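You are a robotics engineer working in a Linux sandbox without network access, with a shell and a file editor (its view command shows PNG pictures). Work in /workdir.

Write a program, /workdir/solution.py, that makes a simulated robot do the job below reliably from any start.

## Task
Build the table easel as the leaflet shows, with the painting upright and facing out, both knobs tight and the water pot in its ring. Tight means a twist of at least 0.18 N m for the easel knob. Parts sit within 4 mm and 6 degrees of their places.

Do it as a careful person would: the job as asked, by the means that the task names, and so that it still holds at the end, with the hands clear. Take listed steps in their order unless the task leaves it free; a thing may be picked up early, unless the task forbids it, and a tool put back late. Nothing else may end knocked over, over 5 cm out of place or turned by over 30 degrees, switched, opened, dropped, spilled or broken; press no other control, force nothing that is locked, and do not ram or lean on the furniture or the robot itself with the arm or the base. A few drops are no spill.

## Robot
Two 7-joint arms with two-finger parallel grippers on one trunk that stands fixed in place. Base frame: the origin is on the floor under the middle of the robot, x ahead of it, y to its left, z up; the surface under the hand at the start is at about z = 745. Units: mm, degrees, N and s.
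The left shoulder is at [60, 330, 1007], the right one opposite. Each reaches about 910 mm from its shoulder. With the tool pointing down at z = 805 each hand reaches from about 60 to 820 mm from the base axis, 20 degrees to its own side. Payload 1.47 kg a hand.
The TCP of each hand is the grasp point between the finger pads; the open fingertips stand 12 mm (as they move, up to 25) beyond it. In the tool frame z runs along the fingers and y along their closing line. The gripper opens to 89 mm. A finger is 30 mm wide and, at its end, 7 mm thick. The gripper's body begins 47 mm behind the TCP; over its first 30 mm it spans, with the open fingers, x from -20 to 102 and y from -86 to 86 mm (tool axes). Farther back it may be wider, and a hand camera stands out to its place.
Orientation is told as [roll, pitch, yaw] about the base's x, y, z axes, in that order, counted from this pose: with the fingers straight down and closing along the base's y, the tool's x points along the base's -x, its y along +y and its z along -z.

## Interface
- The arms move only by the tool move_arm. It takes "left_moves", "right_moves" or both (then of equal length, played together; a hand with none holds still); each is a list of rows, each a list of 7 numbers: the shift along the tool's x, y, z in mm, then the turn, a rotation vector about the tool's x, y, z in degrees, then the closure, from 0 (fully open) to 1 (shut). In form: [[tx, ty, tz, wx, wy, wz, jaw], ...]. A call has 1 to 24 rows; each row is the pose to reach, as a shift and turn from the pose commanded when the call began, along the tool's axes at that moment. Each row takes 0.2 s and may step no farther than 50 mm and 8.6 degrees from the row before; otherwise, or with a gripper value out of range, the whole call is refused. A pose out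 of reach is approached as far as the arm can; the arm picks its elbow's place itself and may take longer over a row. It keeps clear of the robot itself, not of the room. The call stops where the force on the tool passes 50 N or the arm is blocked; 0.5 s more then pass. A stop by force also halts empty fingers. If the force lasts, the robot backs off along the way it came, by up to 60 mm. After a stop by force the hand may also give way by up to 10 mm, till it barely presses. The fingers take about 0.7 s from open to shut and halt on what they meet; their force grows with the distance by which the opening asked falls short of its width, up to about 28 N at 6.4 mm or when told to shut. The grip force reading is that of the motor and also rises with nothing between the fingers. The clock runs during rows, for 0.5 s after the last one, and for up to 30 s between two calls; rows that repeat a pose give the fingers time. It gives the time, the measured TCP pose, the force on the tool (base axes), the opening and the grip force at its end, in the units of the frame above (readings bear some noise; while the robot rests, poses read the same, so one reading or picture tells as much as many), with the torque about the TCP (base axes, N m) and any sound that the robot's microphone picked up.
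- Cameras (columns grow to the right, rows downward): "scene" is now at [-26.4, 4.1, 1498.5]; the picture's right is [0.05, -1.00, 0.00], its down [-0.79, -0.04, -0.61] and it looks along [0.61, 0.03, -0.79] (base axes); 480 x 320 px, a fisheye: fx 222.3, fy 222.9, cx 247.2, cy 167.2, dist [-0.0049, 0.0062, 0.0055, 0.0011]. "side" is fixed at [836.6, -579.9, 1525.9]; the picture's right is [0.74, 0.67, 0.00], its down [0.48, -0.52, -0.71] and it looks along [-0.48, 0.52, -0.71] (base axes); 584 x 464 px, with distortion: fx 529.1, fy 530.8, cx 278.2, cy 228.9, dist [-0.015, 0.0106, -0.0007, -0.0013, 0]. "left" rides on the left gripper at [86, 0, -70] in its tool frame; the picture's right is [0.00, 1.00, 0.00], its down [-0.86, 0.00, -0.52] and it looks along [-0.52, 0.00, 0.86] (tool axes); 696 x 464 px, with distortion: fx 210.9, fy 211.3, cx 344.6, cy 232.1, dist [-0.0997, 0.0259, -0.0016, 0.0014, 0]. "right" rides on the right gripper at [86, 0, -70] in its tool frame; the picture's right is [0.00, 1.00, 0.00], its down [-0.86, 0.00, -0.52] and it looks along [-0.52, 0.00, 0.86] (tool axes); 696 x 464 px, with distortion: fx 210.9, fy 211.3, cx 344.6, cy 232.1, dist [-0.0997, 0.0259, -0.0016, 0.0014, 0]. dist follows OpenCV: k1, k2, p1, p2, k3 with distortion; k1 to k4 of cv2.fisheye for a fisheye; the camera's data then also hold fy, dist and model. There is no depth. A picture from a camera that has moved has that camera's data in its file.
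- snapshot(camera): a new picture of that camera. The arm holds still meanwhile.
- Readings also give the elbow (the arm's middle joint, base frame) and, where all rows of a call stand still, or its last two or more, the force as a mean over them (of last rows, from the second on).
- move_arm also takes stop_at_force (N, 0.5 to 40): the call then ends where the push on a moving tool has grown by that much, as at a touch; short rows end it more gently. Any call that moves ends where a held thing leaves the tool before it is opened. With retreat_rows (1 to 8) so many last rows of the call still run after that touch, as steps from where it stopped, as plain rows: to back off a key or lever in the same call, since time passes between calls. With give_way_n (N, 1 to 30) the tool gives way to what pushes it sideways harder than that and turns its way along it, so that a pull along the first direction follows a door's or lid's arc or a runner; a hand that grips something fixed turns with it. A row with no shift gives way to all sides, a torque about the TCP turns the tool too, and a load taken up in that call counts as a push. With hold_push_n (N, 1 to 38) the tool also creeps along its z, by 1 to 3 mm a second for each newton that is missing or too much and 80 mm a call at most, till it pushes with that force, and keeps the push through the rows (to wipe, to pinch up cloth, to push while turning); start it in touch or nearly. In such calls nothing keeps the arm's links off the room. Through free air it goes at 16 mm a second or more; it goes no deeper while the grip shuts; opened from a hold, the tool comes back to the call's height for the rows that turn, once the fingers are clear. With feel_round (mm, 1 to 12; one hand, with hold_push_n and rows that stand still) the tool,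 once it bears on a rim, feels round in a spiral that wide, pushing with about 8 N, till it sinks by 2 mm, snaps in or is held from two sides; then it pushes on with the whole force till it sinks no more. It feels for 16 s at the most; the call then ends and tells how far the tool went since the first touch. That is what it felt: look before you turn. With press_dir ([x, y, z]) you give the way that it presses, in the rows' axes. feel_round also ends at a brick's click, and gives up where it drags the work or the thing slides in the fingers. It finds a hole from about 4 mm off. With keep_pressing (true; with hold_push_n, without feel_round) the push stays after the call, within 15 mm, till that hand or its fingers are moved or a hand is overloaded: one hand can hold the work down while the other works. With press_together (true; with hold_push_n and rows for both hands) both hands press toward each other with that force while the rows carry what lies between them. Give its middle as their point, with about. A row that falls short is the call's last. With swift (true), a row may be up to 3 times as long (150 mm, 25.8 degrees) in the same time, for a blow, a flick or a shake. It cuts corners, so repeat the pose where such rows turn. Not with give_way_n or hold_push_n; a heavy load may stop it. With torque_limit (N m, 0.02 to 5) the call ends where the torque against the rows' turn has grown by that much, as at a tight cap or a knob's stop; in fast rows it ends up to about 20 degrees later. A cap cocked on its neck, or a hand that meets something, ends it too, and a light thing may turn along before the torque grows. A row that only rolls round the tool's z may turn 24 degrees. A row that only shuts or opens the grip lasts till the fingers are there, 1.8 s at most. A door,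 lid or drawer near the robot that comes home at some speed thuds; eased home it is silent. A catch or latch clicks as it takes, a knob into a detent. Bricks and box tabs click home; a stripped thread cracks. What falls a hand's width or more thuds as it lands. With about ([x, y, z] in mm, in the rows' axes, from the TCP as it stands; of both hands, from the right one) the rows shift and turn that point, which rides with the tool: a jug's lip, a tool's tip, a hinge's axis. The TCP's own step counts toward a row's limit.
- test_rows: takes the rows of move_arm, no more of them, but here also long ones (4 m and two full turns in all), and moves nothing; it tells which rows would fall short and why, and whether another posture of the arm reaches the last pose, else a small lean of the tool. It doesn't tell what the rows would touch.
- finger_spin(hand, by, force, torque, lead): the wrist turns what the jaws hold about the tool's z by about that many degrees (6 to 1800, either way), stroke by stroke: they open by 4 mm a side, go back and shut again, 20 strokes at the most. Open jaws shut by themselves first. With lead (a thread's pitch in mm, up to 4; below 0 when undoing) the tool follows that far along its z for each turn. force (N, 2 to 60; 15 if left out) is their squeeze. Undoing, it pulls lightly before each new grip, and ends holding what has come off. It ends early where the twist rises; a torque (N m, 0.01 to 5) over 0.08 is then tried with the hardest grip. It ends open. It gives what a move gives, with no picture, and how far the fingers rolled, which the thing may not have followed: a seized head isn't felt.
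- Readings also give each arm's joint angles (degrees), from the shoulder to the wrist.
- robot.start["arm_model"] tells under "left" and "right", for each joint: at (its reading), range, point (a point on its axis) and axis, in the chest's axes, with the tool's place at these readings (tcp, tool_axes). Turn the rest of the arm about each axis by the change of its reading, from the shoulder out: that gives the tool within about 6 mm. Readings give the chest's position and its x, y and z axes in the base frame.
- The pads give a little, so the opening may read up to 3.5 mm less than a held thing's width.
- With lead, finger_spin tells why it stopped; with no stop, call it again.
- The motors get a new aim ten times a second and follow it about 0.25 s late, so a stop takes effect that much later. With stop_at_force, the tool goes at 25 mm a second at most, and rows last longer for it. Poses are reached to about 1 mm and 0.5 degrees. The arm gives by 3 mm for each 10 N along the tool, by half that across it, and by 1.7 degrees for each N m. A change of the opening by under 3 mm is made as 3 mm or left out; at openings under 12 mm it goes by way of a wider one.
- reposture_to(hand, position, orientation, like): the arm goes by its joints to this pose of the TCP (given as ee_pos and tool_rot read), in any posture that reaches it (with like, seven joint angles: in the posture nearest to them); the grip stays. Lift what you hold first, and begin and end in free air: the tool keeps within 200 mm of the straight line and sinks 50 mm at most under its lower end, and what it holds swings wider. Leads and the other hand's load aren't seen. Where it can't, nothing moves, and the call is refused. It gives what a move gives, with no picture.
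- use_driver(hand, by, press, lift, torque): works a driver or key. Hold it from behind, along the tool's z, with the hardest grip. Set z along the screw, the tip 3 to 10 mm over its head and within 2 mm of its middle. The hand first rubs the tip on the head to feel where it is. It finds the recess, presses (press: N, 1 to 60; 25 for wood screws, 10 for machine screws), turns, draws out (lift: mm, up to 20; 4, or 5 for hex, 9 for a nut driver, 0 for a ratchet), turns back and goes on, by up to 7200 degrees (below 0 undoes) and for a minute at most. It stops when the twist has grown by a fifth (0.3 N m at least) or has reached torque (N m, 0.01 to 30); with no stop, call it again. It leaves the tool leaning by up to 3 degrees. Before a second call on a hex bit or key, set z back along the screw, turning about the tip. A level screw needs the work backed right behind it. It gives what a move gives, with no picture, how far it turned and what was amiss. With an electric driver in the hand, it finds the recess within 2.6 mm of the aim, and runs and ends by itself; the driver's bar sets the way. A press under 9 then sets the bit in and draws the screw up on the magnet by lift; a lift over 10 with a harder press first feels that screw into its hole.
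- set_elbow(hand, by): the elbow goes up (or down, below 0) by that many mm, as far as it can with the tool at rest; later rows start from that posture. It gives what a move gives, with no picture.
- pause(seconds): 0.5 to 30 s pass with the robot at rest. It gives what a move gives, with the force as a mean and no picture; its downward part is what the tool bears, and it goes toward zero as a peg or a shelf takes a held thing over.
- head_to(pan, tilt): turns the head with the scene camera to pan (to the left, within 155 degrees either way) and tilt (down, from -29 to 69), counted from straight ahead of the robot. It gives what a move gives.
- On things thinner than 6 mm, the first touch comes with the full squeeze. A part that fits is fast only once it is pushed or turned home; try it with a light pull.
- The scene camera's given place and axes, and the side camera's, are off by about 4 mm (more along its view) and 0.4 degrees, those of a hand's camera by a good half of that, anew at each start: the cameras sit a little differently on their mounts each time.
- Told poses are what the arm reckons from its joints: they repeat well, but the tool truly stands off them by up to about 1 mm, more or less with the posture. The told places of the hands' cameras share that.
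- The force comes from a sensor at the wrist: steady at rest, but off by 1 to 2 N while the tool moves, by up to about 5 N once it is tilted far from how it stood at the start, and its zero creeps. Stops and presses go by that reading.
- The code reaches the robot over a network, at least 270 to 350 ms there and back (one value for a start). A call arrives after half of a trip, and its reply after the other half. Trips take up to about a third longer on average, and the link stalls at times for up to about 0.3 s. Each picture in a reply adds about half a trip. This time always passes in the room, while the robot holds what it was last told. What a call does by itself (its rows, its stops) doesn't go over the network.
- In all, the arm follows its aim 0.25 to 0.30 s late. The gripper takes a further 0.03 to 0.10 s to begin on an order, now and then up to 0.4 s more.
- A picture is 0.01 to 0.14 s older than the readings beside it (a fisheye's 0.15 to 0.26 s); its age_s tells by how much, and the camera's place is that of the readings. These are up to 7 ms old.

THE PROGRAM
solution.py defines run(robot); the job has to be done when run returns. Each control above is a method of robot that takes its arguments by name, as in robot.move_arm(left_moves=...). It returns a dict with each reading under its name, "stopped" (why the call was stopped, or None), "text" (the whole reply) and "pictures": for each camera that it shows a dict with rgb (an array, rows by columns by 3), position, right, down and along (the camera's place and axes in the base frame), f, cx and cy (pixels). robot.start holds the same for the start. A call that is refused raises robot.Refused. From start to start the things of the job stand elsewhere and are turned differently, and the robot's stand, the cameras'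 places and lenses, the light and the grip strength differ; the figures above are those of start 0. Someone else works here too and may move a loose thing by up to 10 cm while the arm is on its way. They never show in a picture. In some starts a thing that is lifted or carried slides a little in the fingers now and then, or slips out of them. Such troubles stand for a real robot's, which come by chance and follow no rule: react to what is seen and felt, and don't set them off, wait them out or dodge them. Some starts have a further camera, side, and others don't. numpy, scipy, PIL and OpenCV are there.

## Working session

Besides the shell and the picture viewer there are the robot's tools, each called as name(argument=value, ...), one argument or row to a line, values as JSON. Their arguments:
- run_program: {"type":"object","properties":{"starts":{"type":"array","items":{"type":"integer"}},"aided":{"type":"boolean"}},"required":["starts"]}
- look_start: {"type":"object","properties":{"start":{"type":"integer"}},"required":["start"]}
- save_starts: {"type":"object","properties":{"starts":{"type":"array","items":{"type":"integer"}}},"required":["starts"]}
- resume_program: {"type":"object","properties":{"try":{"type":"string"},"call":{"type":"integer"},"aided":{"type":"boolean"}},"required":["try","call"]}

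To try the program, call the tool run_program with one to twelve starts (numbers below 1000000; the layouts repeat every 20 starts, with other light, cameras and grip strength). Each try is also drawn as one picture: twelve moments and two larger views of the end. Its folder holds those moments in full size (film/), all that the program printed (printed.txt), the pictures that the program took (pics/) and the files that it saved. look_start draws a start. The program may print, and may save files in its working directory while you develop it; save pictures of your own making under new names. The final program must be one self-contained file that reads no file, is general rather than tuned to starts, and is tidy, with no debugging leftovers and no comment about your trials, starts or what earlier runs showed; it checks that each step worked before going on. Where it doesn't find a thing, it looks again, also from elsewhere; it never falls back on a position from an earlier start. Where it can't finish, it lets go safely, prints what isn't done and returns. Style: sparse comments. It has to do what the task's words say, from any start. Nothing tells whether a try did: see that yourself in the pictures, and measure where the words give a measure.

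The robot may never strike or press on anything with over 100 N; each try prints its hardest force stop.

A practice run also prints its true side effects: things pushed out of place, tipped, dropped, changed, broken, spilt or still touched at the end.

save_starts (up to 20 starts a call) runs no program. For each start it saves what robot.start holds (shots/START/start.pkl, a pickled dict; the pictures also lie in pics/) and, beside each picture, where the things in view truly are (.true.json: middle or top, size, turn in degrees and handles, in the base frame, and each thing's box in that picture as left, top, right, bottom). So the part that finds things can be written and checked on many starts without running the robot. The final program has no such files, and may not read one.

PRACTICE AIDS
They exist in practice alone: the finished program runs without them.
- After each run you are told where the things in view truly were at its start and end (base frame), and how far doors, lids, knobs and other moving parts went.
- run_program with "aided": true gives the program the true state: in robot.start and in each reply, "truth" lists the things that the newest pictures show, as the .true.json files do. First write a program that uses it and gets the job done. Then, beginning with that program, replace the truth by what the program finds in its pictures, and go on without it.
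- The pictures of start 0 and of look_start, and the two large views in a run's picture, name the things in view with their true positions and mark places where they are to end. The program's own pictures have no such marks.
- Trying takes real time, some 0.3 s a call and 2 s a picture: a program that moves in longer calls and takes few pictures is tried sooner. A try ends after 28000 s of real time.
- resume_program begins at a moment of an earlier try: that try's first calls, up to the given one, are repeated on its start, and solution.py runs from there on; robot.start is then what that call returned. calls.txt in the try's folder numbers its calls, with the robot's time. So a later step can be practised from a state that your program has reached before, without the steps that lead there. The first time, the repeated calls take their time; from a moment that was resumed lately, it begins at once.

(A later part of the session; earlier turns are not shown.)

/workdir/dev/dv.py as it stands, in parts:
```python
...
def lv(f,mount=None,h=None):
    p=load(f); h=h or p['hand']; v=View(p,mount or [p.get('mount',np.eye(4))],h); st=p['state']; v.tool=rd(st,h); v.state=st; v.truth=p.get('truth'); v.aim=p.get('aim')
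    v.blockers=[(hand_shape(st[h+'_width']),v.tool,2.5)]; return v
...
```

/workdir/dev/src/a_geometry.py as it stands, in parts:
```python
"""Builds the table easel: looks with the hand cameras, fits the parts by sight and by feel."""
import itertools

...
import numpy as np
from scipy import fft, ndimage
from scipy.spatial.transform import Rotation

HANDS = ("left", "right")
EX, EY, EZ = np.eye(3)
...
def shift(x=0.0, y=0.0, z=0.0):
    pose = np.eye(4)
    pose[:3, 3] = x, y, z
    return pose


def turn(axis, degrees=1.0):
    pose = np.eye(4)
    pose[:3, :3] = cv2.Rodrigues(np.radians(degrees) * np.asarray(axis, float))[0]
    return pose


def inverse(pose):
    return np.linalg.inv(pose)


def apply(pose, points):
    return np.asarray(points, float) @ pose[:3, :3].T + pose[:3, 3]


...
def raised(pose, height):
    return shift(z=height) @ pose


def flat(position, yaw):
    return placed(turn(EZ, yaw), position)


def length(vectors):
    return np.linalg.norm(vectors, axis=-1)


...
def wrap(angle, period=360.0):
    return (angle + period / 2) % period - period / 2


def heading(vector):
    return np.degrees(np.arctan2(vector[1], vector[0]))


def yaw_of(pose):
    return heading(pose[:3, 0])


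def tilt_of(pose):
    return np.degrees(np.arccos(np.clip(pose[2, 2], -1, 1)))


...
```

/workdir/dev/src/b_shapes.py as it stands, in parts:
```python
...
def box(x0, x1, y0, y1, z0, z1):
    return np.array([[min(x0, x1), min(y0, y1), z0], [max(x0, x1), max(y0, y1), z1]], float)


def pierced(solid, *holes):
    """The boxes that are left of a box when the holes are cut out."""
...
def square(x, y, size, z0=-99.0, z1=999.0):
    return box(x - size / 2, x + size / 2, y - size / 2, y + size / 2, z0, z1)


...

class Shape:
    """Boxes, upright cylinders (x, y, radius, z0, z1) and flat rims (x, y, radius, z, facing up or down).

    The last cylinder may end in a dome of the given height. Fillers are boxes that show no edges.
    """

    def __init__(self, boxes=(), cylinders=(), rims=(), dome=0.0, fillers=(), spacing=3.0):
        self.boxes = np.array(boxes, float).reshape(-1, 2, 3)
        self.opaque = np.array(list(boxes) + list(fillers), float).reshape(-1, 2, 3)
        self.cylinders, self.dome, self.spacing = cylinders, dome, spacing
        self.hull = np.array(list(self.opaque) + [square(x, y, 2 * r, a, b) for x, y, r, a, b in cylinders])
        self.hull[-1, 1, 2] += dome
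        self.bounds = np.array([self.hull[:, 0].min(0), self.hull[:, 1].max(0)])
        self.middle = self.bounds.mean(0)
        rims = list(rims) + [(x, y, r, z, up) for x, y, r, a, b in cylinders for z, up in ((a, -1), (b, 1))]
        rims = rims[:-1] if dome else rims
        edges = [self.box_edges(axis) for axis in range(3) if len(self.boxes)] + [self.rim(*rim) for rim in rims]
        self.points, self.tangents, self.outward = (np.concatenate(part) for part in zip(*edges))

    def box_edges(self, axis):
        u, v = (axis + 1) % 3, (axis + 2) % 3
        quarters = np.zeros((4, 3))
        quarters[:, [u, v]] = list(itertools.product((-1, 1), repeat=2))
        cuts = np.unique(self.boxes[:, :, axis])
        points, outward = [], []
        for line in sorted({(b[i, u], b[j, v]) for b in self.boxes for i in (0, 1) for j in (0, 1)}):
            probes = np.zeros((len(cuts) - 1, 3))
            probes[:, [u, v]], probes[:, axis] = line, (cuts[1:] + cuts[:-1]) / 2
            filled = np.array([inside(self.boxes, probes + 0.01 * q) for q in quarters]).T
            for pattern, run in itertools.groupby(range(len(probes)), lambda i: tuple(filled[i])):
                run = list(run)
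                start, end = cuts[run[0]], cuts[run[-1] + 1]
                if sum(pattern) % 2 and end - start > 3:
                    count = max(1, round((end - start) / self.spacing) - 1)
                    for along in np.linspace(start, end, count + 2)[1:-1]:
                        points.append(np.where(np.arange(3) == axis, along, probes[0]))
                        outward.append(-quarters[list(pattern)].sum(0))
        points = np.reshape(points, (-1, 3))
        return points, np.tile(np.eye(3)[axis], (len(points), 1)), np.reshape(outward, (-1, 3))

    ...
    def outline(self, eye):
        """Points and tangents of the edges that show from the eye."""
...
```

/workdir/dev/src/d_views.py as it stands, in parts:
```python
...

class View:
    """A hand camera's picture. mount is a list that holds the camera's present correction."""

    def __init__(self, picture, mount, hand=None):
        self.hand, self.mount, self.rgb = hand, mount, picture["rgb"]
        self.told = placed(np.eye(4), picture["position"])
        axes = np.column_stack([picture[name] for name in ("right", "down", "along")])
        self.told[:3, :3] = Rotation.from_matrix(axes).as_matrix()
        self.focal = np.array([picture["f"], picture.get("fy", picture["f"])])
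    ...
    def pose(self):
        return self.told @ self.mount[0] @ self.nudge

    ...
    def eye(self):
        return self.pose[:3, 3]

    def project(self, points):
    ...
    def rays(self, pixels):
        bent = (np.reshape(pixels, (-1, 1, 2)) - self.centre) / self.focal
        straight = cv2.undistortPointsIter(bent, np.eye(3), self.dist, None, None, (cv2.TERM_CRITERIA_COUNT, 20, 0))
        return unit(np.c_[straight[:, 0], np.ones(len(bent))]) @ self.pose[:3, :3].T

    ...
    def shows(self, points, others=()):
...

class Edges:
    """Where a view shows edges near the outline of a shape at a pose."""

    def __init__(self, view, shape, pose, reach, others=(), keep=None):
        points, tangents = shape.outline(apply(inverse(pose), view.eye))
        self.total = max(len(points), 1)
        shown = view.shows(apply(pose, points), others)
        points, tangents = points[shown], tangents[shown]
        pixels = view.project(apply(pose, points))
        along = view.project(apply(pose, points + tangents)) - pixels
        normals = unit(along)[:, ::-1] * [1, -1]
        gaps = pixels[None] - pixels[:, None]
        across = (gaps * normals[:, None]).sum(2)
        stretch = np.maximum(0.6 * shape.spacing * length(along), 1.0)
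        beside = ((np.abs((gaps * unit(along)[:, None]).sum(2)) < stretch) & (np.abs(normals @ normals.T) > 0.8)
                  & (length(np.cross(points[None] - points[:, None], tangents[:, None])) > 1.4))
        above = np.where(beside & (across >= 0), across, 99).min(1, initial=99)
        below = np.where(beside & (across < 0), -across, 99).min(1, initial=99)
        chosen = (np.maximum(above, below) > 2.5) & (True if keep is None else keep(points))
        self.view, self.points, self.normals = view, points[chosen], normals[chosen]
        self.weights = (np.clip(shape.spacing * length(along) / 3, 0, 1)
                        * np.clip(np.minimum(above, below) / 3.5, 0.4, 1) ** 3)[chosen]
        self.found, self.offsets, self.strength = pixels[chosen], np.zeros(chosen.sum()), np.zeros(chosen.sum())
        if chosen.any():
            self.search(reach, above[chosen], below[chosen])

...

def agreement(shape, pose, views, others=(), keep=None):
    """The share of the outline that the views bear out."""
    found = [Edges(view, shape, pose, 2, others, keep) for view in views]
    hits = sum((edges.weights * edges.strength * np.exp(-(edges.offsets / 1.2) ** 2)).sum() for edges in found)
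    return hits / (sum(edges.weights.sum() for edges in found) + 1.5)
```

View /workdir/pics/a.png

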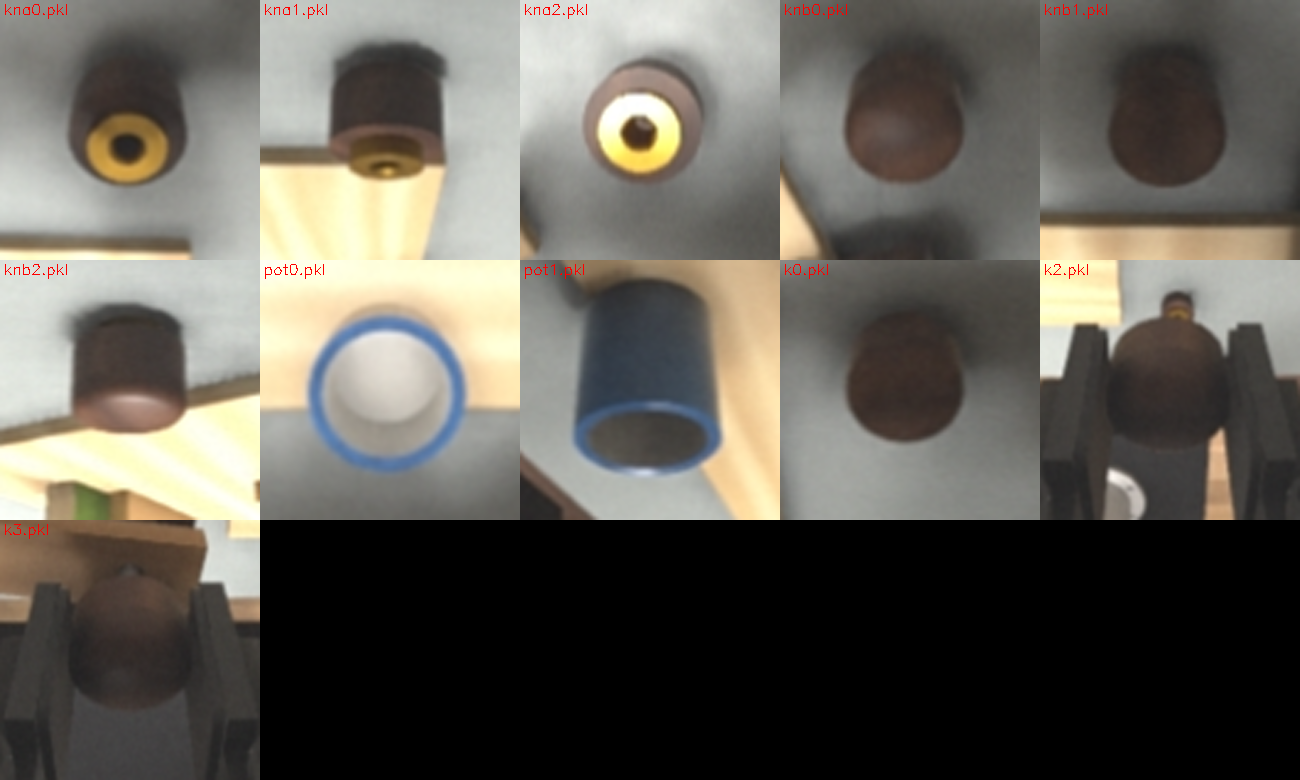

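```bash
cd /workdir; python3 - <<'E'
import re
p='dev/src/b_shapes.py'; s=open(p).read()
s=s.replace('''class Shape:''','''def lattice(boxes, step):
    """The middles of cells, about a step wide, that fill the boxes."""
    cells = []
    for low, high in boxes:
        counts = np.maximum(np.round((high - low) / step), 1).astype(int)
        cells.append(low + (np.indices(counts).reshape(3, -1).T + 0.5) / counts * (high - low))
    return np.concatenate(cells)


def gap_to(boxes, points):
    """How far each point lies outside the nearest of the boxes."""
    beyond = np.maximum(boxes[:, 0] - points[:, None], points[:, None] - boxes[:, 1])
    return (length(np.maximum(beyond, 0)) + np.minimum(beyond.max(2), 0)).min(1)


class Shape:''')
s=s.replace('''        self.middle = self.bounds.mean(0)
''','''        self.middle, self.radius = self.bounds.mean(0), length(np.ptp(self.bounds, axis=0)) / 2
''')
s=s.replace('''    def box_edges(self, axis):''','''    def lowest(self, pose):
        """The height of the lowest point."""
        corners = [corner for piece in self.opaque for corner in itertools.product(*piece.T)]
        lowest = apply(pose, np.r_[self.points, np.reshape(corners, (-1, 3))])[:, 2].min()
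        if self.dome and pose[2, 2] < 0:
            x, y, radius, _, z = self.cylinders[-1]
            lowest = min(lowest, apply(pose, [x, y, z])[2] - length(pose[2, :3] * [radius, radius, self.dome]))
        return lowest

    def box_edges(self, axis):''')
open(p,'w').write(s)
p='dev/src/d_views.py'; s=open(p).read()
s=s.replace('''class View:''','''OAK, WALNUT, PALE, WHITE, BLUE, YELLOW, GREEN = range(7)


def ramp(values, start, end):
    return np.clip((values - start) / (end - start), 0, 1)


class View:''')
s=s.replace('''

class Edges:''','''
    @functools.cached_property
    def open_sight(self):
        """A picture that is 1 where the hand and its load leave the sight free."""
        height, width = self.rgb.shape[:2]
        pixels = np.stack(np.meshgrid(np.arange(1.5, width, 4), np.arange(1.5, height, 4)), -1)
        free = self.shows(self.eye + 400 * self.rays(pixels)).reshape(pixels.shape[:2])
        return cv2.resize(cv2.erode(free.astype(np.float32), None), (width, height))

    @functools.cached_property
    def tones(self):
        """The logarithm of the colours, counted from the table's grey."""
        pixels = self.image[:len(self.image) // 2:4, ::4].reshape(-1, 3)
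        brightness, saturation = pixels.mean(1), np.ptp(pixels, axis=1) / (pixels.max(1) + 1)
        bright = brightness >= 0.5 * np.percentile(brightness, 90)
        saturation[pixels.max(1) > 250] += 0.2
        grey = np.median(pixels[bright & (saturation <= np.percentile(saturation[bright], 30))], axis=0)
        return np.log((self.image + 3) / (grey + 3))

    @functools.cached_property
    def colours(self):
        """For each of the colours from OAK to GREEN, a picture of how well each pixel matches it."""
        red, green, blue = cv2.split(self.tones)
        light, warm, sunny = (red + green + blue) / 3, red - green, green - blue
        return [ramp(warm, 0.1, 0.2) * ramp(sunny, 0.12, 0.22) * ramp(sunny, 0.65, 0.5),
                ramp(warm, 0.06, 0.14) * ramp(light, -0.05, -0.3) * ramp(warm - sunny, -0.06, 0.03),
                ramp(sunny, 0.04, 0.12) * ramp(light, -0.25, 0) * ramp(warm, 0.22, 0.16) * ramp(sunny, 0.5, 0.35),
                ramp(light, -0.7, -0.4) * ramp(warm, 0.14, 0.08) * ramp(np.abs(sunny), 0.2, 0.12),
                ramp(blue - red, 0.05, 0.25),
                ramp(sunny, 0.4, 0.6) * ramp(warm, -0.08, -0.02),
                ramp(warm, -0.05, -0.15) * ramp(sunny, 0.1, 0.3)]


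class Edges:''')
s=s[:s.index('def agreement')]+'''def agreement(shape, pose, views, others=(), keep=None):
    """The share of the outline that the views bear out, and how much of it they show."""
    found = [Edges(view, shape, pose, 2, others, keep) for view in views]
    hits = sum((edges.weights * edges.strength * np.exp(-(edges.offsets / 1.2) ** 2)).sum() for edges in found)
    shown = sum(edges.weights.sum() for edges in found)
    return hits / (shown + 1.5), shown
'''
s=s.replace("        self.total = max(len(points), 1)\n","")
open(p,'w').write(s)
p='dev/src/a_geometry.py'; s=open(p).read()
s=s.replace("import itertools","import functools\nimport itertools").replace("from scipy import fft, ndimage\n","")
open(p,'w').write(s)
E
git init -q 2>/dev/null; mv dev/src/c_parts.py dev/c_parts_old.py; mv dev/src/d_views.py dev/src/c_views.py
cat > dev/src/d_parts.py <<'E'


# ---------------------------------------------------------------- the kit (origins on the underside, front is -y)

class Kind(Shape):
    """A shape with a name, a colour, the number of turns that leave it alike and the other ways in which it may lie."""

    def __init__(self, name, colour, fold, tipped, *solids, **details):
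        super().__init__(*solids, **details)
        self.name, self.colour, self.fold = name, colour, fold
        self.rests = [np.eye(4)] + [turn(axis, degrees) for axis, degrees in tipped]
        self.alike = [turn(EZ, 360 * i / fold) for i in range(fold)]
        self.cells = lattice(self.hull, 3 * self.spacing)


class Thing:
    def __init__(self, kind, pose):
        self.kind, self.pose = kind, pose

    @property
    def middle(self):
        return apply(self.pose, self.kind.middle)


SPAN, SOCKET_Y, RING_Y = 55.0, 14.0, -61.0
SIDES, ROUND = (-1, 1), 24
HOLES = [square(s * SPAN, 0, 16.5) for s in SIDES]
ROLLED = [(EX, 90), (EX, -90), (EX, 180)]

BASE = Kind("base", OAK, 1, [],
            [piece for s in SIDES for piece in pierced(box(s * 39, s * 71, -89, 89, 0, 28),
                                                       square(s * SPAN, SOCKET_Y, 15.6, 6))]
            + [box(-39, 39, -89, 89, 0, 6), box(-39, 39, 54, 84, 0, 22), box(-39, 39, -86, -36, 0, 18)],
            rims=[(0, RING_Y, 18, 18.5, 1)], spacing=4)
UPRIGHT = Kind("upright", OAK, 4, [(EY, 90)],
               [square(0, 0, 15, 0, 210), square(0, 0, 10, 217.9, 218)], [(0, 0, 2.9, 218, 237.5)],
               fillers=[square(0, 0, 12.5, 210, 214), square(0, 0, 10, 214, 218)])
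RISER = Kind("riser", WALNUT, 4, [(EY, 90)], pierced(square(0, 0, 32, 0, 22), square(0, 0, 16.5)), spacing=2)
LEDGE = Kind("ledge", OAK, 1, ROLLED, pierced(box(-90, 90, -13, 18, 0, 24), *HOLES)
             + [box(-90, 90, -38, -13, 0, 12), box(-90, 90, -38, -31, 0, 20)])
PAINTING = Kind("painting", WHITE, 1, [(EX, -90)], [box(-75, 75, -7.5, 7.5, 0, 120)], spacing=4)
CLAMP = Kind("clamp bar", WALNUT, 1, ROLLED, pierced(box(-75, 75, -13, 13, 5, 35), *HOLES)
             + [box(-75, 75, -40, -13, 9, 18), box(-75, 75, -40, -35, 0, 18)])
RAIL = Kind("head rail", OAK, 2, [(EX, 90)], [box(-75, 75, -12, 12, 0, 10)],
            rims=[(s * SPAN, 0, 3.75, z, up) for s in SIDES for z, up in ((0, -1), (10, 1))])
KNOB = Kind("knob", WALNUT, ROUND, [(EY, 90), (EY, 180)], cylinders=[(0, 0, 9, 0, 4), (0, 0, 14, 4, 19)],
            rims=[(0, 0, 3.8, 0, -1)], dome=6, spacing=2)
POT = Kind("water pot", BLUE, ROUND, [(EY, 90), (EY, 180)], cylinders=[(0, 0, 17, 0, 36)], rims=[(0, 0, 14.5, 36, 1)])
BOARD = Kind("board", PALE, 2, [], [box(-120, 120, -150, 150, 0, 8)], spacing=10)
LEAFLET = Kind("leaflet", WHITE, 1, [], [box(-210, 210, 0, 300, -1, 0)], spacing=10)
LEAFLET.rests = [turn(EX, 62)]
E
cat > dev/src/e_search.py <<'E'


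# ---------------------------------------------------------------- finding things on the table

def nearest_views(views, point, count):
    showing = [view for view in views if view.shows(point[None])[0]]
    return sorted(showing, key=lambda view: length(view.eye - point))[:count]


def overlap(kind, pose, thing):
    return (gap_to(thing.kind.hull, apply(inverse(thing.pose) @ pose, kind.cells)) < 1).mean()


def outlines(things):
    return [(thing.kind, thing.pose) for thing in things]


class Chart:
    """Edges and colours of several views, laid over one another on level sheets above the table."""

    CELL, STEP, TURNS = 2.5, 4.0, 24

    def __init__(self, views, low, high, table):
        self.views, self.low, self.table = views, np.array(low, float), table
        self.size = 4 * np.ceil((np.array(high) - low) / self.CELL / 4).astype(int)
        self.sheet, self.layer = functools.cache(self.sheet), functools.cache(self.layer)

    def sheet(self, level):
        """For each view: where the cells lie in it, their weight, and their way from under the eye."""
        cells = self.low + self.CELL * (4 * np.moveaxis(np.indices(self.size // 4), 0, -1) + 1.5)
        points = np.dstack([cells, np.full(cells.shape[:2], self.table + level * self.STEP)])
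        grids, weights, ways = [], [], []
        for view in self.views:
            ray = points - view.eye
            grid, ray = (cv2.resize(part.astype(np.float32), None, fx=4, fy=4) for part in (view.project(points), ray))
            grids.append(grid)
            ways.append(ray[..., 0] + 1j * ray[..., 1])
            weights.append(cv2.remap(view.open_sight, grid, None, cv2.INTER_NEAREST) * (400 / length(ray)) ** 3)
        return grids, np.array(weights) / (np.sum(weights, axis=0) + 0.3), ways

    def layer(self, level, feature, which=0):
        grids, weights, ways = self.sheet(level)
        if feature == "colour":
            return sum(weight * cv2.remap(view.colours[which], grid, None, cv2.INTER_LINEAR)
                       for view, grid, weight in zip(self.views, grids, weights))
        if feature == "edges":
            return sum(weight * self.edges(view, grid) for view, grid, weight in zip(self.views, grids, weights))
        if feature == "level":
            response = -(self.layer(level, "edges") * np.complex64(np.exp(-2j * np.pi * which / self.TURNS))).real
        else:
            response = -sum(weight * (self.edges(view, grid) * np.conj(way) / (way + 1e-3)).real
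                            for view, grid, weight, way in zip(self.views, grids, weights, ways))
        return (response + cv2.dilate(response, None)) / 2

    @staticmethod
    def edges(view, grid):
        """Edges as complex numbers: their strength, and twice the angle across them."""
        patch = cv2.remap(view.tones, grid, None, cv2.INTER_LINEAR)
        slope = cv2.Scharr(patch, -1, 0, 1, scale=1 / 32) + 1j * cv2.Scharr(patch, -1, 1, 0, scale=1 / 32)
        tensor = slope[..., 1] ** 2 + 3 * (slope[..., 0] - slope[..., 2]) ** 2
        return tensor / (np.abs(tensor) + 0.06 ** 2)

    def marks(self, kind, rest):
        """What the sheets should show of a thing lying so: points, the feature, its direction and its weight."""
        points, tangents = kind.outline(apply(inverse(rest), [1, 2, 9000]))
        points, tangents = apply(rest, points), tangents @ rest[:3, :3].T
        below = (length(points[:, None, :2] - points[:, :2]) < 0.7 * kind.spacing) & (points[:, 2:] < points[:, 2] - 2)
        level = (np.abs(tangents[:, 2]) < 0.5) & ~below.any(1)
        upright = apply(rest, kind.points[np.abs(kind.tangents @ rest[2, :3]) > 0.99])
        edges = [(point, "level", heading(tangent)) for point, tangent in zip(points[level], tangents[level])]
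        edges += [(point - EZ * wrap(point[2], 40), "upright", 0) for point in upright
                  if point[2] > 50 and abs(wrap(point[2], 40)) < 8]
        cells = apply(rest, kind.cells)
        cells[:, 2] -= np.where(cells[:, 2] > 40, cells[:, 2] % 40, 0)
        choose = np.random.default_rng(0).permutation
        return [edges[i] for i in choose(len(edges))[:70]], cells[choose(len(cells))[:14]]

    def gather(self, points, layers):
        """For each cell, the mean of the layers at the points, counted from that cell."""
        total = np.zeros(self.size, np.float32)
        for offset, layer in zip(np.round(points[:, :2] / self.CELL).astype(int), layers):
            (a, b), (c, d), (h, w) = np.maximum(-offset, 0), np.maximum(offset, 0), self.size - np.abs(offset)
            if min(h, w) > 0:
                total[a:a + h, b:b + w] += layer[c:c + h, d:d + w]
        return total / len(points)

    def guesses(self, kind, lifts):
        """Scores and poses of the places that look most like the thing, the best first."""
        found = []
        for rest in kind.rests:
            rest = shift(*-apply(rest, kind.middle)[:2], -kind.lowest(rest)) @ rest
            period = 360 / kind.fold if abs(rest[2, 2]) > 0.99 else 360
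            yaws = np.linspace(0, period, int(np.ceil(period * kind.radius / 330)), endpoint=False)
            for lift in lifts:
                edges, cells = self.marks(kind, raised(rest, lift))
                points = np.array([point for point, _, _ in edges])
                paint = [self.layer(round(z / self.STEP), "colour", kind.colour) for z in cells[:, 2]]
                for yaw in yaws:
                    lines = [self.layer(round(point[2] / self.STEP), feature,
                                        round((way + yaw) / 180 * self.TURNS) % self.TURNS * (feature == "level"))
                             for point, feature, way in edges]
                    score = (self.gather(apply(turn(EZ, yaw), points), lines)
                             * (0.15 + self.gather(apply(turn(EZ, yaw), cells), paint)))
                    for _ in range(6):
                        i, j = np.unravel_index(score.argmax(), score.shape)
                        place = [*self.low + self.CELL * np.array([i, j]), self.table + lift]
                        found.append((float(score[i, j]), flat(place, yaw) @ rest))
                        score[max(i - 8, 0):i + 9, max(j - 8, 0):j + 9] = 0
        return sorted(found, key=lambda guess: -guess[0])
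E
cat > dev/t6.py <<'E'
exec(open('/workdir/dev/dv.py').read())
NM={BOARD:'board',LEAFLET:'leaflet',BASE:'base',UPRIGHT:'upright',PAINTING:'painting',LEDGE:'ledge',CLAMP:'bar',RAIL:'rail',RISER:'block',POT:'pot',KNOB:'knob'}
def survey(s):
    V=[lv(glob.glob(f'runs/01[23]_start{s}/{h}{i}.pkl')[0]) for h in HANDS for i in range(4)]
    return V,list({(t['name'],*t['centre']):t for v in V for t in v.truth}.values())
if __name__=='__main__':
  for s in map(int,sys.argv[1:]):
    V,T=survey(s); ch=Chart(V,(150,-580),(860,580),745)
    for k,n in NM.items():
        t0=time.time(); G=ch.guesses(k,(0,) if k in(BOARD,LEAFLET,BASE) else (0,8,16)); tr=[t for t in T if t['name'].endswith(n)]
        out=[]
        for sc,p in G:
            m=apply(p,k.middle)
            if all(length(m-o[1])>25 for o in out): out.append((sc,m,p))
            if len(out)==5: break
        print(s,n,'%.1fs'%(time.time()-t0),*['| %.2f d%d y%d t%d'%(sc,*min((length(m-t['centre']),wrap(yaw_of(p)-t['yaw'],360/k.fold)) for t in tr),tilt_of(p)) for sc,m,p in out if tr])
E
python3 dev/t6.py 3 0
```

```text
3 board 1.2s | 0.48 d9 y0 t0 | 0.44 d14 y0 t0 | 0.34 d37 y0 t0 | 0.32 d64 y0 t0 | 0.30 d43 y-90 t0
3 leaflet 2.2s | 0.52 d417 y-3 t62 | 0.51 d495 y-3 t62 | 0.51 d354 y-3 t62 | 0.50 d388 y176 t62 | 0.50 d447 y-3 t62
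3 base 1.1s | 0.45 d4 y1 t0 | 0.26 d29 y-1 t0 | 0.24 d26 y1 t0 | 0.23 d28 y179 t0 | 0.20 d34 y-1 t0
3 upright 3.9s | 0.73 d6 y7 t0 | 0.72 d11 y-19 t0 | 0.59 d26 y-5 t0 | 0.43 d179 y-1 t90 | 0.41 d207 y0 t90
3 painting 3.5s | 0.63 d8 y178 t0 | 0.58 d28 y-178 t0 | 0.57 d25 y-178 t0 | 0.50 d175 y1 t0 | 0.49 d55 y178 t0
3 ledge 7.2s | 0.67 d9 y1 t0 | 0.56 d16 y1 t90 | 0.50 d31 y1 t0 | 0.48 d28 y-178 t90 | 0.47 d33 y178 t90
3 bar 6.2s | 0.59 d2 y1 t0 | 0.47 d30 y1 t90 | 0.43 d26 y178 t90 | 0.36 d27 y178 t0 | 0.36 d29 y-176 t90
3 rail 2.0s | 0.63 d53 y0 t90 | 0.63 d3 y0 t0 | 0.62 d58 y4 t90 | 0.62 d98 y0 t90 | 0.60 d102 y0 t90
3 block 0.4s | 0.63 d7 y2 t0 | 0.58 d10 y-4 t0 | 0.58 d527 y-17 t90 | 0.52 d407 y-17 t90 | 0.45 d526 y-17 t90
3 pot 0.4s | 0.35 d1 y6 t0 | 0.18 d471 y-6 t90 | 0.11 d27 y3 t90 | 0.10 d610 y-4 t90 | 0.09 d474 y4 t90
3 knob 0.5s | 0.70 d680 y-5 t90 | 0.69 d2 y4 t0 | 0.64 d537 y0 t90 | 0.55 d155 y-5 t90 | 0.51 d138 y4 t90
0 board 1.0s | 0.60 d14 y0 t0 | 0.59 d10 y0 t0 | 0.43 d53 y0 t0 | 0.38 d34 y0 t0 | 0.34 d40 y88 t0
0 leaflet 1.9s | 0.56 d414 y-7 t62 | 0.55 d422 y-7 t62 | 0.55 d417 y-7 t62 | 0.55 d413 y-7 t62 | 0.55 d432 y-8 t62
0 base 1.1s | 0.71 d3 y-1 t0 | 0.40 d27 y178 t0 | 0.36 d36 y-1 t0 | 0.30 d26 y-1 t0 | 0.28 d31 y-176 t0
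0 upright 3.5s | 0.73 d2 y-8 t0 | 0.72 d2 y10 t0 | 0.52 d160 y0 t90 | 0.48 d25 y-10 t0 | 0.47 d41 y40 t0
0 painting 3.5s | 0.65 d448 y-178 t0 | 0.64 d311 y-178 t0 | 0.64 d425 y1 t0 | 0.64 d286 y-178 t0 | 0.64 d470 y1 t0
0 ledge 7.4s | 0.71 d4 y0 t0 | 0.58 d121 y-90 t90 | 0.58 d23 y0 t0 | 0.55 d135 y86 t90 | 0.53 d31 y0 t90
0 bar 6.5s | 0.76 d4 y-1 t0 | 0.56 d29 y176 t90 | 0.54 d25 y-1 t90 | 0.48 d24 y-1 t90 | 0.45 d23 y176 t0
0 rail 2.1s | 0.81 d5 y0 t0 | 0.72 d160 y-90 t90 | 0.71 d135 y-90 t90 | 0.70 d337 y-4 t90 | 0.69 d320 y-4 t90
0 block 0.5s | 0.75 d5 y0 t0 | 0.66 d590 y39 t90 | 0.61 d6 y0 t0 | 0.59 d476 y39 t90 | 0.57 d563 y39 t90
0 pot 0.4s | 0.42 d3 y4 t0 | 0.10 d378 y-4 t90 | 0.10 d362 y6 t90 | 0.09 d226 y1 t90 | 0.09 d531 y1 t90
0 knob 0.5s | 0.72 d5 y1 t0 | 0.63 d117 y-6 t0 | 0.61 d522 y-1 t90 | 0.59 d720 y-5 t0 | 0.55 d3 y-5 t0
```

run_program(
  starts=[10,11,13,16,17,18,19],
  aided=true,
)

```text
start 10: the program ran to its end; ended at 38 s after 20 calls; force stops 0; side effects: none; picture: runs/013_start10/film.png
truly, at the start (base frame, mm): easel base middle [428.0, 86.0, 759.0], turned 119.0 degrees; easel upright middle [532.0, 406.0, 872.0], turned -94.0 degrees; riser block middle [465.0, 474.0, 760.0], turned 83.0 degrees; easel upright middle [527.0, 336.0, 872.0], turned -94.0 degrees; riser block middle [512.0, 283.0, 764.0], turned -7.0 degrees; canvas ledge middle [374.0, 347.0, 765.0], turned -94.0 degrees; flower painting middle [520.0, -160.0, 813.0], turned -90.0 degrees; clamp bar middle [431.0, -160.0, 773.0], turned -90.0 degrees; head rail middle [292.0, 353.0, 766.0], turned -94.0 degrees; blue water pot middle [355.0, -137.0, 771.0], turned 48.0 degrees; easel knob middle [377.0, -309.0, 757.0], turned 68.0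 degrees; easel knob middle [221.0, -243.0, 757.0], turned -89.0 degrees; easel parts board middle [412.0, 344.0, 761.0], turned -94.0 degrees; easel fittings board middle [410.0, -160.0, 758.0], turned -90.0 degrees; easel leaflet middle [736.0, 160.0, 878.0], turned -86.0 degrees
truly, at the end (base frame, mm): easel base middle [428.0, 86.0, 759.0], turned 119.0 degrees; easel upright middle [532.0, 406.0, 872.0], turned -94.0 degrees; riser block middle [465.0, 474.0, 760.0], turned 83.0 degrees; easel upright middle [527.0, 336.0, 872.0], turned -94.0 degrees; riser block middle [512.0, 283.0, 764.0], turned -7.0 degrees; canvas ledge middle [374.0, 347.0, 765.0], turned -94.0 degrees; flower painting middle [520.0, -160.0, 813.0], turned -90.0 degrees; clamp bar middle [431.0, -160.0, 773.0], turned -90.0 degrees; head rail middle [292.0, 353.0, 766.0], turned -94.0 degrees; blue water pot middle [355.0, -137.0, 771.0], turned 48.0 degrees; easel knob middle [377.0, -309.0, 757.0], turned 68.0 degrees; easel knob middle [221.0, -243.0, 757.0], turned -89.0 degrees; easel parts board middle [412.0, 344.0, 761.0], turned -94.0 degrees; easel fittings board middle [410.0, -160.0, 758.0], turned -90.0 degrees; yellow t-shirt middle [555.0, -486.0, 773.0], its own corners (two of the hem, then the upper outer ends) [[492.0, -468.0, 747.0], [521.0, -555.0, 747.0], [551.0, -582.0, 746.0], [511.0, -404.0, 746.0]], the middle of its top edge [655.0, -507.0, 747.0], 20% lying open; easel leaflet middle [736.0, 160.0, 878.0], turned -86.0 degrees
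28.976240515 2 /workdir/runs/013_start10

start 11: the program ran to its end; ended at 39 s after 20 calls; force stops 0; side effects: none; picture: runs/013_start11/film.png
truly, at the start (base frame, mm): easel base middle [452.0, 68.0, 759.0], turned -86.0 degrees; easel upright middle [571.0, 403.0, 872.0], turned -89.0 degrees; riser block middle [463.0, 385.0, 764.0], turned 124.0 degrees; easel upright middle [573.0, 333.0, 872.0], turned -89.0 degrees; riser block middle [503.0, 311.0, 764.0], turned -89.0 degrees; canvas ledge middle [465.0, 470.0, 763.0], turned 13.0 degrees; flower painting middle [570.0, -160.0, 813.0], turned -90.0 degrees; clamp bar middle [465.0, -213.0, 772.0], turned 5.0 degrees; head rail middle [338.0, 327.0, 766.0], turned -89.0 degrees; blue water pot middle [408.0, -105.0, 771.0], turned -95.0 degrees; easel knob middle [435.0, -316.0, 757.0], turned -41.0 degrees; easel knob middle [609.0, -235.0, 765.0], turned 127.0 degrees; easel parts board middle [458.0, 330.0, 761.0], turned -89.0 degrees; easel fittings board middle [460.0, -160.0, 758.0], turned -90.0 degrees; easel leaflet middle [761.0, 169.0, 878.0], turned -79.0 degrees
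truly, at the end (base frame, mm): easel base middle [452.0, 68.0, 759.0], turned -86.0 degrees; easel upright middle [571.0, 403.0, 872.0], turned -89.0 degrees; riser block middle [463.0, 385.0, 764.0], turned 124.0 degrees; easel upright middle [573.0, 333.0, 872.0], turned -89.0 degrees; riser block middle [503.0, 311.0, 764.0], turned -89.0 degrees; canvas ledge middle [465.0, 470.0, 763.0], turned 13.0 degrees; flower painting middle [570.0, -160.0, 813.0], turned -90.0 degrees; clamp bar middle [465.0, -213.0, 772.0], turned 5.0 degrees; head rail middle [338.0, 327.0, 766.0], turned -89.0 degrees; blue water pot middle [408.0, -105.0, 771.0], turned -95.0 degrees; easel knob middle [435.0, -316.0, 757.0], turned -41.0 degrees; easel knob middle [609.0, -235.0, 765.0], turned 127.0 degrees; easel parts board middle [458.0, 330.0, 761.0], turned -89.0 degrees; easel fittings board middle [460.0, -160.0, 758.0], turned -90.0 degrees; yellow t-shirt middle [605.0, -486.0, 773.0], its own corners (two of the hem, then the upper outer ends) [[542.0, -468.0, 747.0], [571.0, -555.0, 747.0], [601.0, -582.0, 746.0], [561.0, -404.0, 746.0]], the middle of its top edge [705.0, -507.0, 747.0], 20% lying open
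28.199042057 2 /workdir/runs/013_start11

start 13: the program ran to its end; ended at 38 s after 20 calls; force stops 0; side effects: none; picture: runs/013_start13/film.png
truly, at the start (base frame, mm): easel base middle [494.0, 88.0, 759.0], turned -101.0 degrees; easel upright middle [544.0, 449.0, 872.0], turned -79.0 degrees; riser block middle [367.0, 480.0, 761.0], turned -150.0 degrees; easel upright middle [558.0, 381.0, 872.0], turned -79.0 degrees; riser block middle [518.0, 314.0, 764.0], turned 63.0 degrees; canvas ledge middle [408.0, 351.0, 765.0], turned -79.0 degrees; flower painting middle [560.0, -166.0, 813.0], turned -89.0 degrees; clamp bar middle [440.0, -256.0, 770.0], turned -127.0 degrees; head rail middle [328.0, 334.0, 766.0], turned -79.0 degrees; blue water pot middle [364.0, -101.0, 771.0], turned -89.0 degrees; easel knob middle [640.0, -187.0, 757.0], turned 43.0 degrees; easel knob middle [331.0, -258.0, 765.0], turned -75.0 degrees; easel parts board middle [446.0, 358.0, 761.0], turned -79.0 degrees; easel fittings board middle [450.0, -169.0, 758.0], turned -89.0 degrees; easel leaflet middle [780.0, 165.0, 878.0], turned -101.0 degrees
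truly, at the end (base frame, mm): easel base middle [494.0, 88.0, 759.0], turned -101.0 degrees; easel upright middle [544.0, 449.0, 872.0], turned -79.0 degrees; riser block middle [367.0, 480.0, 761.0], turned -150.0 degrees; easel upright middle [558.0, 381.0, 872.0], turned -79.0 degrees; riser block middle [518.0, 314.0, 764.0], turned 63.0 degrees; canvas ledge middle [408.0, 351.0, 765.0], turned -79.0 degrees; flower painting middle [560.0, -166.0, 813.0], turned -89.0 degrees; clamp bar middle [440.0, -256.0, 770.0], turned -127.0 degrees; head rail middle [328.0, 334.0, 766.0], turned -79.0 degrees; blue water pot middle [364.0, -101.0, 771.0], turned -89.0 degrees; easel knob middle [640.0, -187.0, 757.0], turned 43.0 degrees; easel knob middle [331.0, -258.0, 765.0], turned -75.0 degrees; easel parts board middle [446.0, 358.0, 761.0], turned -79.0 degrees; easel fittings board middle [450.0, -169.0, 758.0], turned -89.0 degrees; yellow t-shirt middle [605.0, -486.0, 773.0], its own corners (two of the hem, then the upper outer ends) [[542.0, -468.0, 747.0], [571.0, -555.0, 747.0], [601.0, -582.0, 746.0], [561.0, -403.0, 746.0]], the middle of its top edge [705.0, -507.0, 747.0], 20% lying open
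39.518283842 2 /workdir/runs/013_start13

start 16: the program ran to its end; ended at 37 s after 20 calls; force stops 0; side effects: none; picture: runs/013_start16/film.png
truly, at the start (base frame, mm): easel base middle [460.0, -89.0, 759.0], turned -92.0 degrees; easel upright middle [575.0, 240.0, 872.0], turned -90.0 degrees; riser block middle [528.0, 334.0, 756.0], turned 38.0 degrees; easel upright middle [575.0, 170.0, 872.0], turned -90.0 degrees; riser block middle [484.0, 108.0, 764.0], turned -5.0 degrees; canvas ledge middle [422.0, 170.0, 765.0], turned -90.0 degrees; flower painting middle [570.0, -310.0, 813.0], turned -90.0 degrees; clamp bar middle [481.0, -310.0, 773.0], turned -90.0 degrees; head rail middle [340.0, 170.0, 766.0], turned -90.0 degrees; blue water pot middle [326.0, -237.0, 771.0], turned 24.0 degrees; easel knob middle [644.0, -346.0, 757.0], turned -143.0 degrees; easel knob middle [460.0, -451.0, 759.0], turned -159.0 degrees; easel fittings board middle [460.0, -310.0, 758.0], turned -90.0 degrees; easel parts board middle [460.0, 170.0, 761.0], turned -90.0 degrees
truly, at the end (base frame, mm): easel base middle [460.0, -89.0, 759.0], turned -92.0 degrees; easel upright middle [575.0, 240.0, 872.0], turned -90.0 degrees; riser block middle [528.0, 334.0, 756.0], turned 38.0 degrees; easel upright middle [575.0, 170.0, 872.0], turned -90.0 degrees; riser block middle [484.0, 108.0, 764.0], turned -5.0 degrees; canvas ledge middle [422.0, 170.0, 765.0], turned -90.0 degrees; flower painting middle [570.0, -310.0, 813.0], turned -90.0 degrees; clamp bar middle [481.0, -310.0, 773.0], turned -90.0 degrees; head rail middle [340.0, 170.0, 766.0], turned -90.0 degrees; blue water pot middle [326.0, -237.0, 771.0], turned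 24.0 degrees; easel knob middle [644.0, -346.0, 757.0], turned -143.0 degrees; easel knob middle [460.0, -451.0, 759.0], turned -159.0 degrees; easel fittings board middle [460.0, -310.0, 758.0], turned -90.0 degrees; easel parts board middle [460.0, 170.0, 761.0], turned -90.0 degrees
27.631166079 2 /workdir/runs/013_start16

start 17: the program did not end by itself; ended at 39 s after 20 calls; force stops 0; side effects: none; picture: runs/013_start17/film.png
truly, at the start (base frame, mm): easel base middle [488.0, -26.0, 759.0], turned 78.0 degrees; easel upright middle [564.0, 343.0, 872.0], turned -73.0 degrees; riser block middle [512.0, 285.0, 764.0], turned -74.0 degrees; easel upright middle [584.0, 276.0, 872.0], turned -73.0 degrees; riser block middle [587.0, 195.0, 764.0], turned -74.0 degrees; canvas ledge middle [435.0, 235.0, 765.0], turned 117.0 degrees; flower painting middle [570.0, -260.0, 813.0], turned -90.0 degrees; clamp bar middle [482.0, -302.0, 773.0], turned 76.0 degrees; head rail middle [359.0, 209.0, 766.0], turned -73.0 degrees; blue water pot middle [325.0, -223.0, 771.0], turned -67.0 degrees; easel knob middle [385.0, -425.0, 757.0], turned 89.0 degrees; easel knob middle [639.0, -308.0, 757.0], turned -13.0 degrees; easel fittings board middle [460.0, -260.0, 758.0], turned -90.0 degrees; easel parts board middle [474.0, 243.0, 761.0], turned -73.0 degrees
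truly, at the end (base frame, mm): easel base middle [488.0, -26.0, 759.0], turned 78.0 degrees; easel upright middle [564.0, 343.0, 872.0], turned -73.0 degrees; riser block middle [512.0, 285.0, 764.0], turned -74.0 degrees; easel upright middle [584.0, 276.0, 872.0], turned -73.0 degrees; riser block middle [587.0, 195.0, 764.0], turned -74.0 degrees; canvas ledge middle [435.0, 235.0, 765.0], turned 117.0 degrees; flower painting middle [570.0, -260.0, 813.0], turned -90.0 degrees; clamp bar middle [482.0, -302.0, 773.0], turned 76.0 degrees; head rail middle [359.0, 209.0, 766.0], turned -73.0 degrees; blue water pot middle [325.0, -223.0, 771.0], turned -67.0 degrees; easel knob middle [385.0, -425.0, 757.0], turned 89.0 degrees; easel knob middle [639.0, -308.0, 757.0], turned -13.0 degrees; easel parts board middle [474.0, 243.0, 761.0], turned -73.0 degrees; easel fittings board middle [460.0, -260.0, 758.0], turned -90.0 degrees

start 18: the program ran to its end; ended at 41 s after 20 calls; force stops 0; side effects: none; picture: runs/013_start18/film.png
truly, at the start (base frame, mm): easel base middle [423.0, 39.0, 759.0], turned -87.0 degrees; easel upright middle [495.0, 362.0, 872.0], turned -83.0 degrees; riser block middle [417.0, 395.0, 764.0], turned -6.0 degrees; easel upright middle [503.0, 292.0, 872.0], turned -83.0 degrees; riser block middle [519.0, 222.0, 764.0], turned 176.0 degrees; canvas ledge middle [351.0, 274.0, 765.0], turned -83.0 degrees; flower painting middle [522.0, -255.0, 813.0], turned -99.0 degrees; clamp bar middle [434.0, -241.0, 773.0], turned -99.0 degrees; head rail middle [270.0, 265.0, 766.0], turned -83.0 degrees; blue water pot middle [377.0, -168.0, 771.0], turned -75.0 degrees; easel knob middle [263.0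, -244.0, 765.0], turned 68.0 degrees; easel knob middle [256.0, -302.0, 765.0], turned 41.0 degrees; easel fittings board middle [413.0, -238.0, 758.0], turned -99.0 degrees; easel parts board middle [389.0, 279.0, 761.0], turned -83.0 degrees; yellow t-shirt middle [555.0, -536.0, 773.0], its own corners (two of the hem, then the upper outer ends) [[492.0, -518.0, 747.0], [521.0, -605.0, 747.0], [551.0, -632.0, 746.0], [511.0, -454.0, 746.0]], the middle of its top edge [655.0, -557.0, 747.0], 20% lying open; easel leaflet middle [733.0, 13.0, 878.0], turned -90.0 degrees
truly, at the end (base frame, mm): easel base middle [423.0, 39.0, 759.0], turned -87.0 degrees; easel upright middle [495.0, 362.0, 872.0], turned -83.0 degrees; riser block middle [417.0, 395.0, 764.0], turned -6.0 degrees; easel upright middle [503.0, 292.0, 872.0], turned -83.0 degrees; riser block middle [519.0, 222.0, 764.0], turned 176.0 degrees; canvas ledge middle [351.0, 274.0, 765.0], turned -83.0 degrees; flower painting middle [522.0, -255.0, 813.0], turned -99.0 degrees; clamp bar middle [434.0, -241.0, 773.0], turned -99.0 degrees; head rail middle [270.0, 265.0, 766.0], turned -83.0 degrees; blue water pot middle [377.0, -168.0, 771.0], turned -75.0 degrees; easel knob middle [263.0, -244.0, 765.0], turned 68.0 degrees; easel knob middle [256.0, -302.0, 765.0], turned 41.0 degrees; easel parts board middle [389.0, 279.0, 761.0], turned -83.0 degrees; easel fittings board middle [413.0, -238.0, 758.0], turned -99.0 degrees; yellow t-shirt middle [555.0, -536.0, 773.0], its own corners (two of the hem, then the upper outer ends) [[492.0, -518.0, 747.0], [521.0, -605.0, 747.0], [551.0, -632.0, 746.0], [511.0, -454.0, 746.0]], the middle of its top edge [655.0, -557.0, 747.0], 20% lying open
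27.191423525 2 /workdir/runs/013_start18

start 19: the program ran to its end; ended at 39 s after 20 calls; force stops 0; side effects: none; picture: runs/013_start19/film.png
truly, at the start (base frame, mm): easel base middle [407.0, 51.0, 759.0], turned 89.0 degrees; easel upright middle [525.0, 340.0, 872.0], turned -90.0 degrees; riser block middle [516.0, 431.0, 756.0], turned 101.0 degrees; easel upright middle [525.0, 270.0, 872.0], turned -90.0 degrees; riser block middle [527.0, 194.0, 764.0], turned 86.0 degrees; canvas ledge middle [363.0, 367.0, 765.0], turned 104.0 degrees; flower painting middle [520.0, -210.0, 813.0], turned -90.0 degrees; clamp bar middle [426.0, -274.0, 772.0], turned -98.0 degrees; head rail middle [290.0, 270.0, 766.0], turned -90.0 degrees; blue water pot middle [305.0, -161.0, 771.0], turned -68.0 degrees; easel knob middle [274.0, -372.0, 757.0], turned -73.0 degrees; easel knob middle [581.0, -238.0, 757.0], turned -55.0 degrees; easel fittings board middle [410.0, -210.0, 758.0], turned -90.0 degrees; easel parts board middle [410.0, 270.0, 761.0], turned -90.0 degrees; easel leaflet middle [754.0, 91.0, 878.0], turned -83.0 degrees; yellow t-shirt middle [555.0, -536.0, 773.0], its own corners (two of the hem, then the upper outer ends) [[492.0, -518.0, 747.0], [521.0, -605.0, 747.0], [551.0, -632.0, 746.0], [511.0, -454.0, 746.0]], the middle of its top edge [655.0, -557.0, 747.0], 20% lying open
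truly, at the end (base frame, mm): easel base middle [407.0, 51.0, 759.0], turned 89.0 degrees; easel upright middle [525.0, 340.0, 872.0], turned -90.0 degrees; riser block middle [516.0, 431.0, 756.0], turned 101.0 degrees; easel upright middle [525.0, 270.0, 872.0], turned -90.0 degrees; riser block middle [527.0, 194.0, 764.0], turned 86.0 degrees; canvas ledge middle [363.0, 367.0, 765.0], turned 104.0 degrees; flower painting middle [520.0, -210.0, 813.0], turned -90.0 degrees; clamp bar middle [426.0, -274.0, 772.0], turned -98.0 degrees; head rail middle [290.0, 270.0, 766.0], turned -90.0 degrees; blue water pot middle [305.0, -161.0, 771.0], turned -68.0 degrees; easel knob middle [274.0, -372.0, 757.0], turned -73.0 degrees; easel knob middle [581.0, -238.0, 757.0], turned -55.0 degrees; easel parts board middle [410.0, 270.0, 761.0], turned -90.0 degrees; easel fittings board middle [410.0, -210.0, 758.0], turned -90.0 degrees; yellow t-shirt middle [555.0, -536.0, 773.0], its own corners (two of the hem, then the upper outer ends) [[492.0, -518.0, 747.0], [521.0, -605.0, 747.0], [551.0, -632.0, 746.0], [511.0, -454.0, 746.0]], the middle of its top edge [655.0, -557.0, 747.0], 20% lying open
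31.843333286000004 2 /workdir/runs/013_start19
```

```bash
cat /tmp/top.log
```

```text
0.30 0.19 0.08 2/131 2763
0.23 0.18 0.07 2/152 2807
0.18 0.17 0.07 1/155 2815
0.62 0.26 0.10 11/159 2822
3.10 0.82 0.29 12/162 2827
6.07 1.66 0.58 10/162 2830
```

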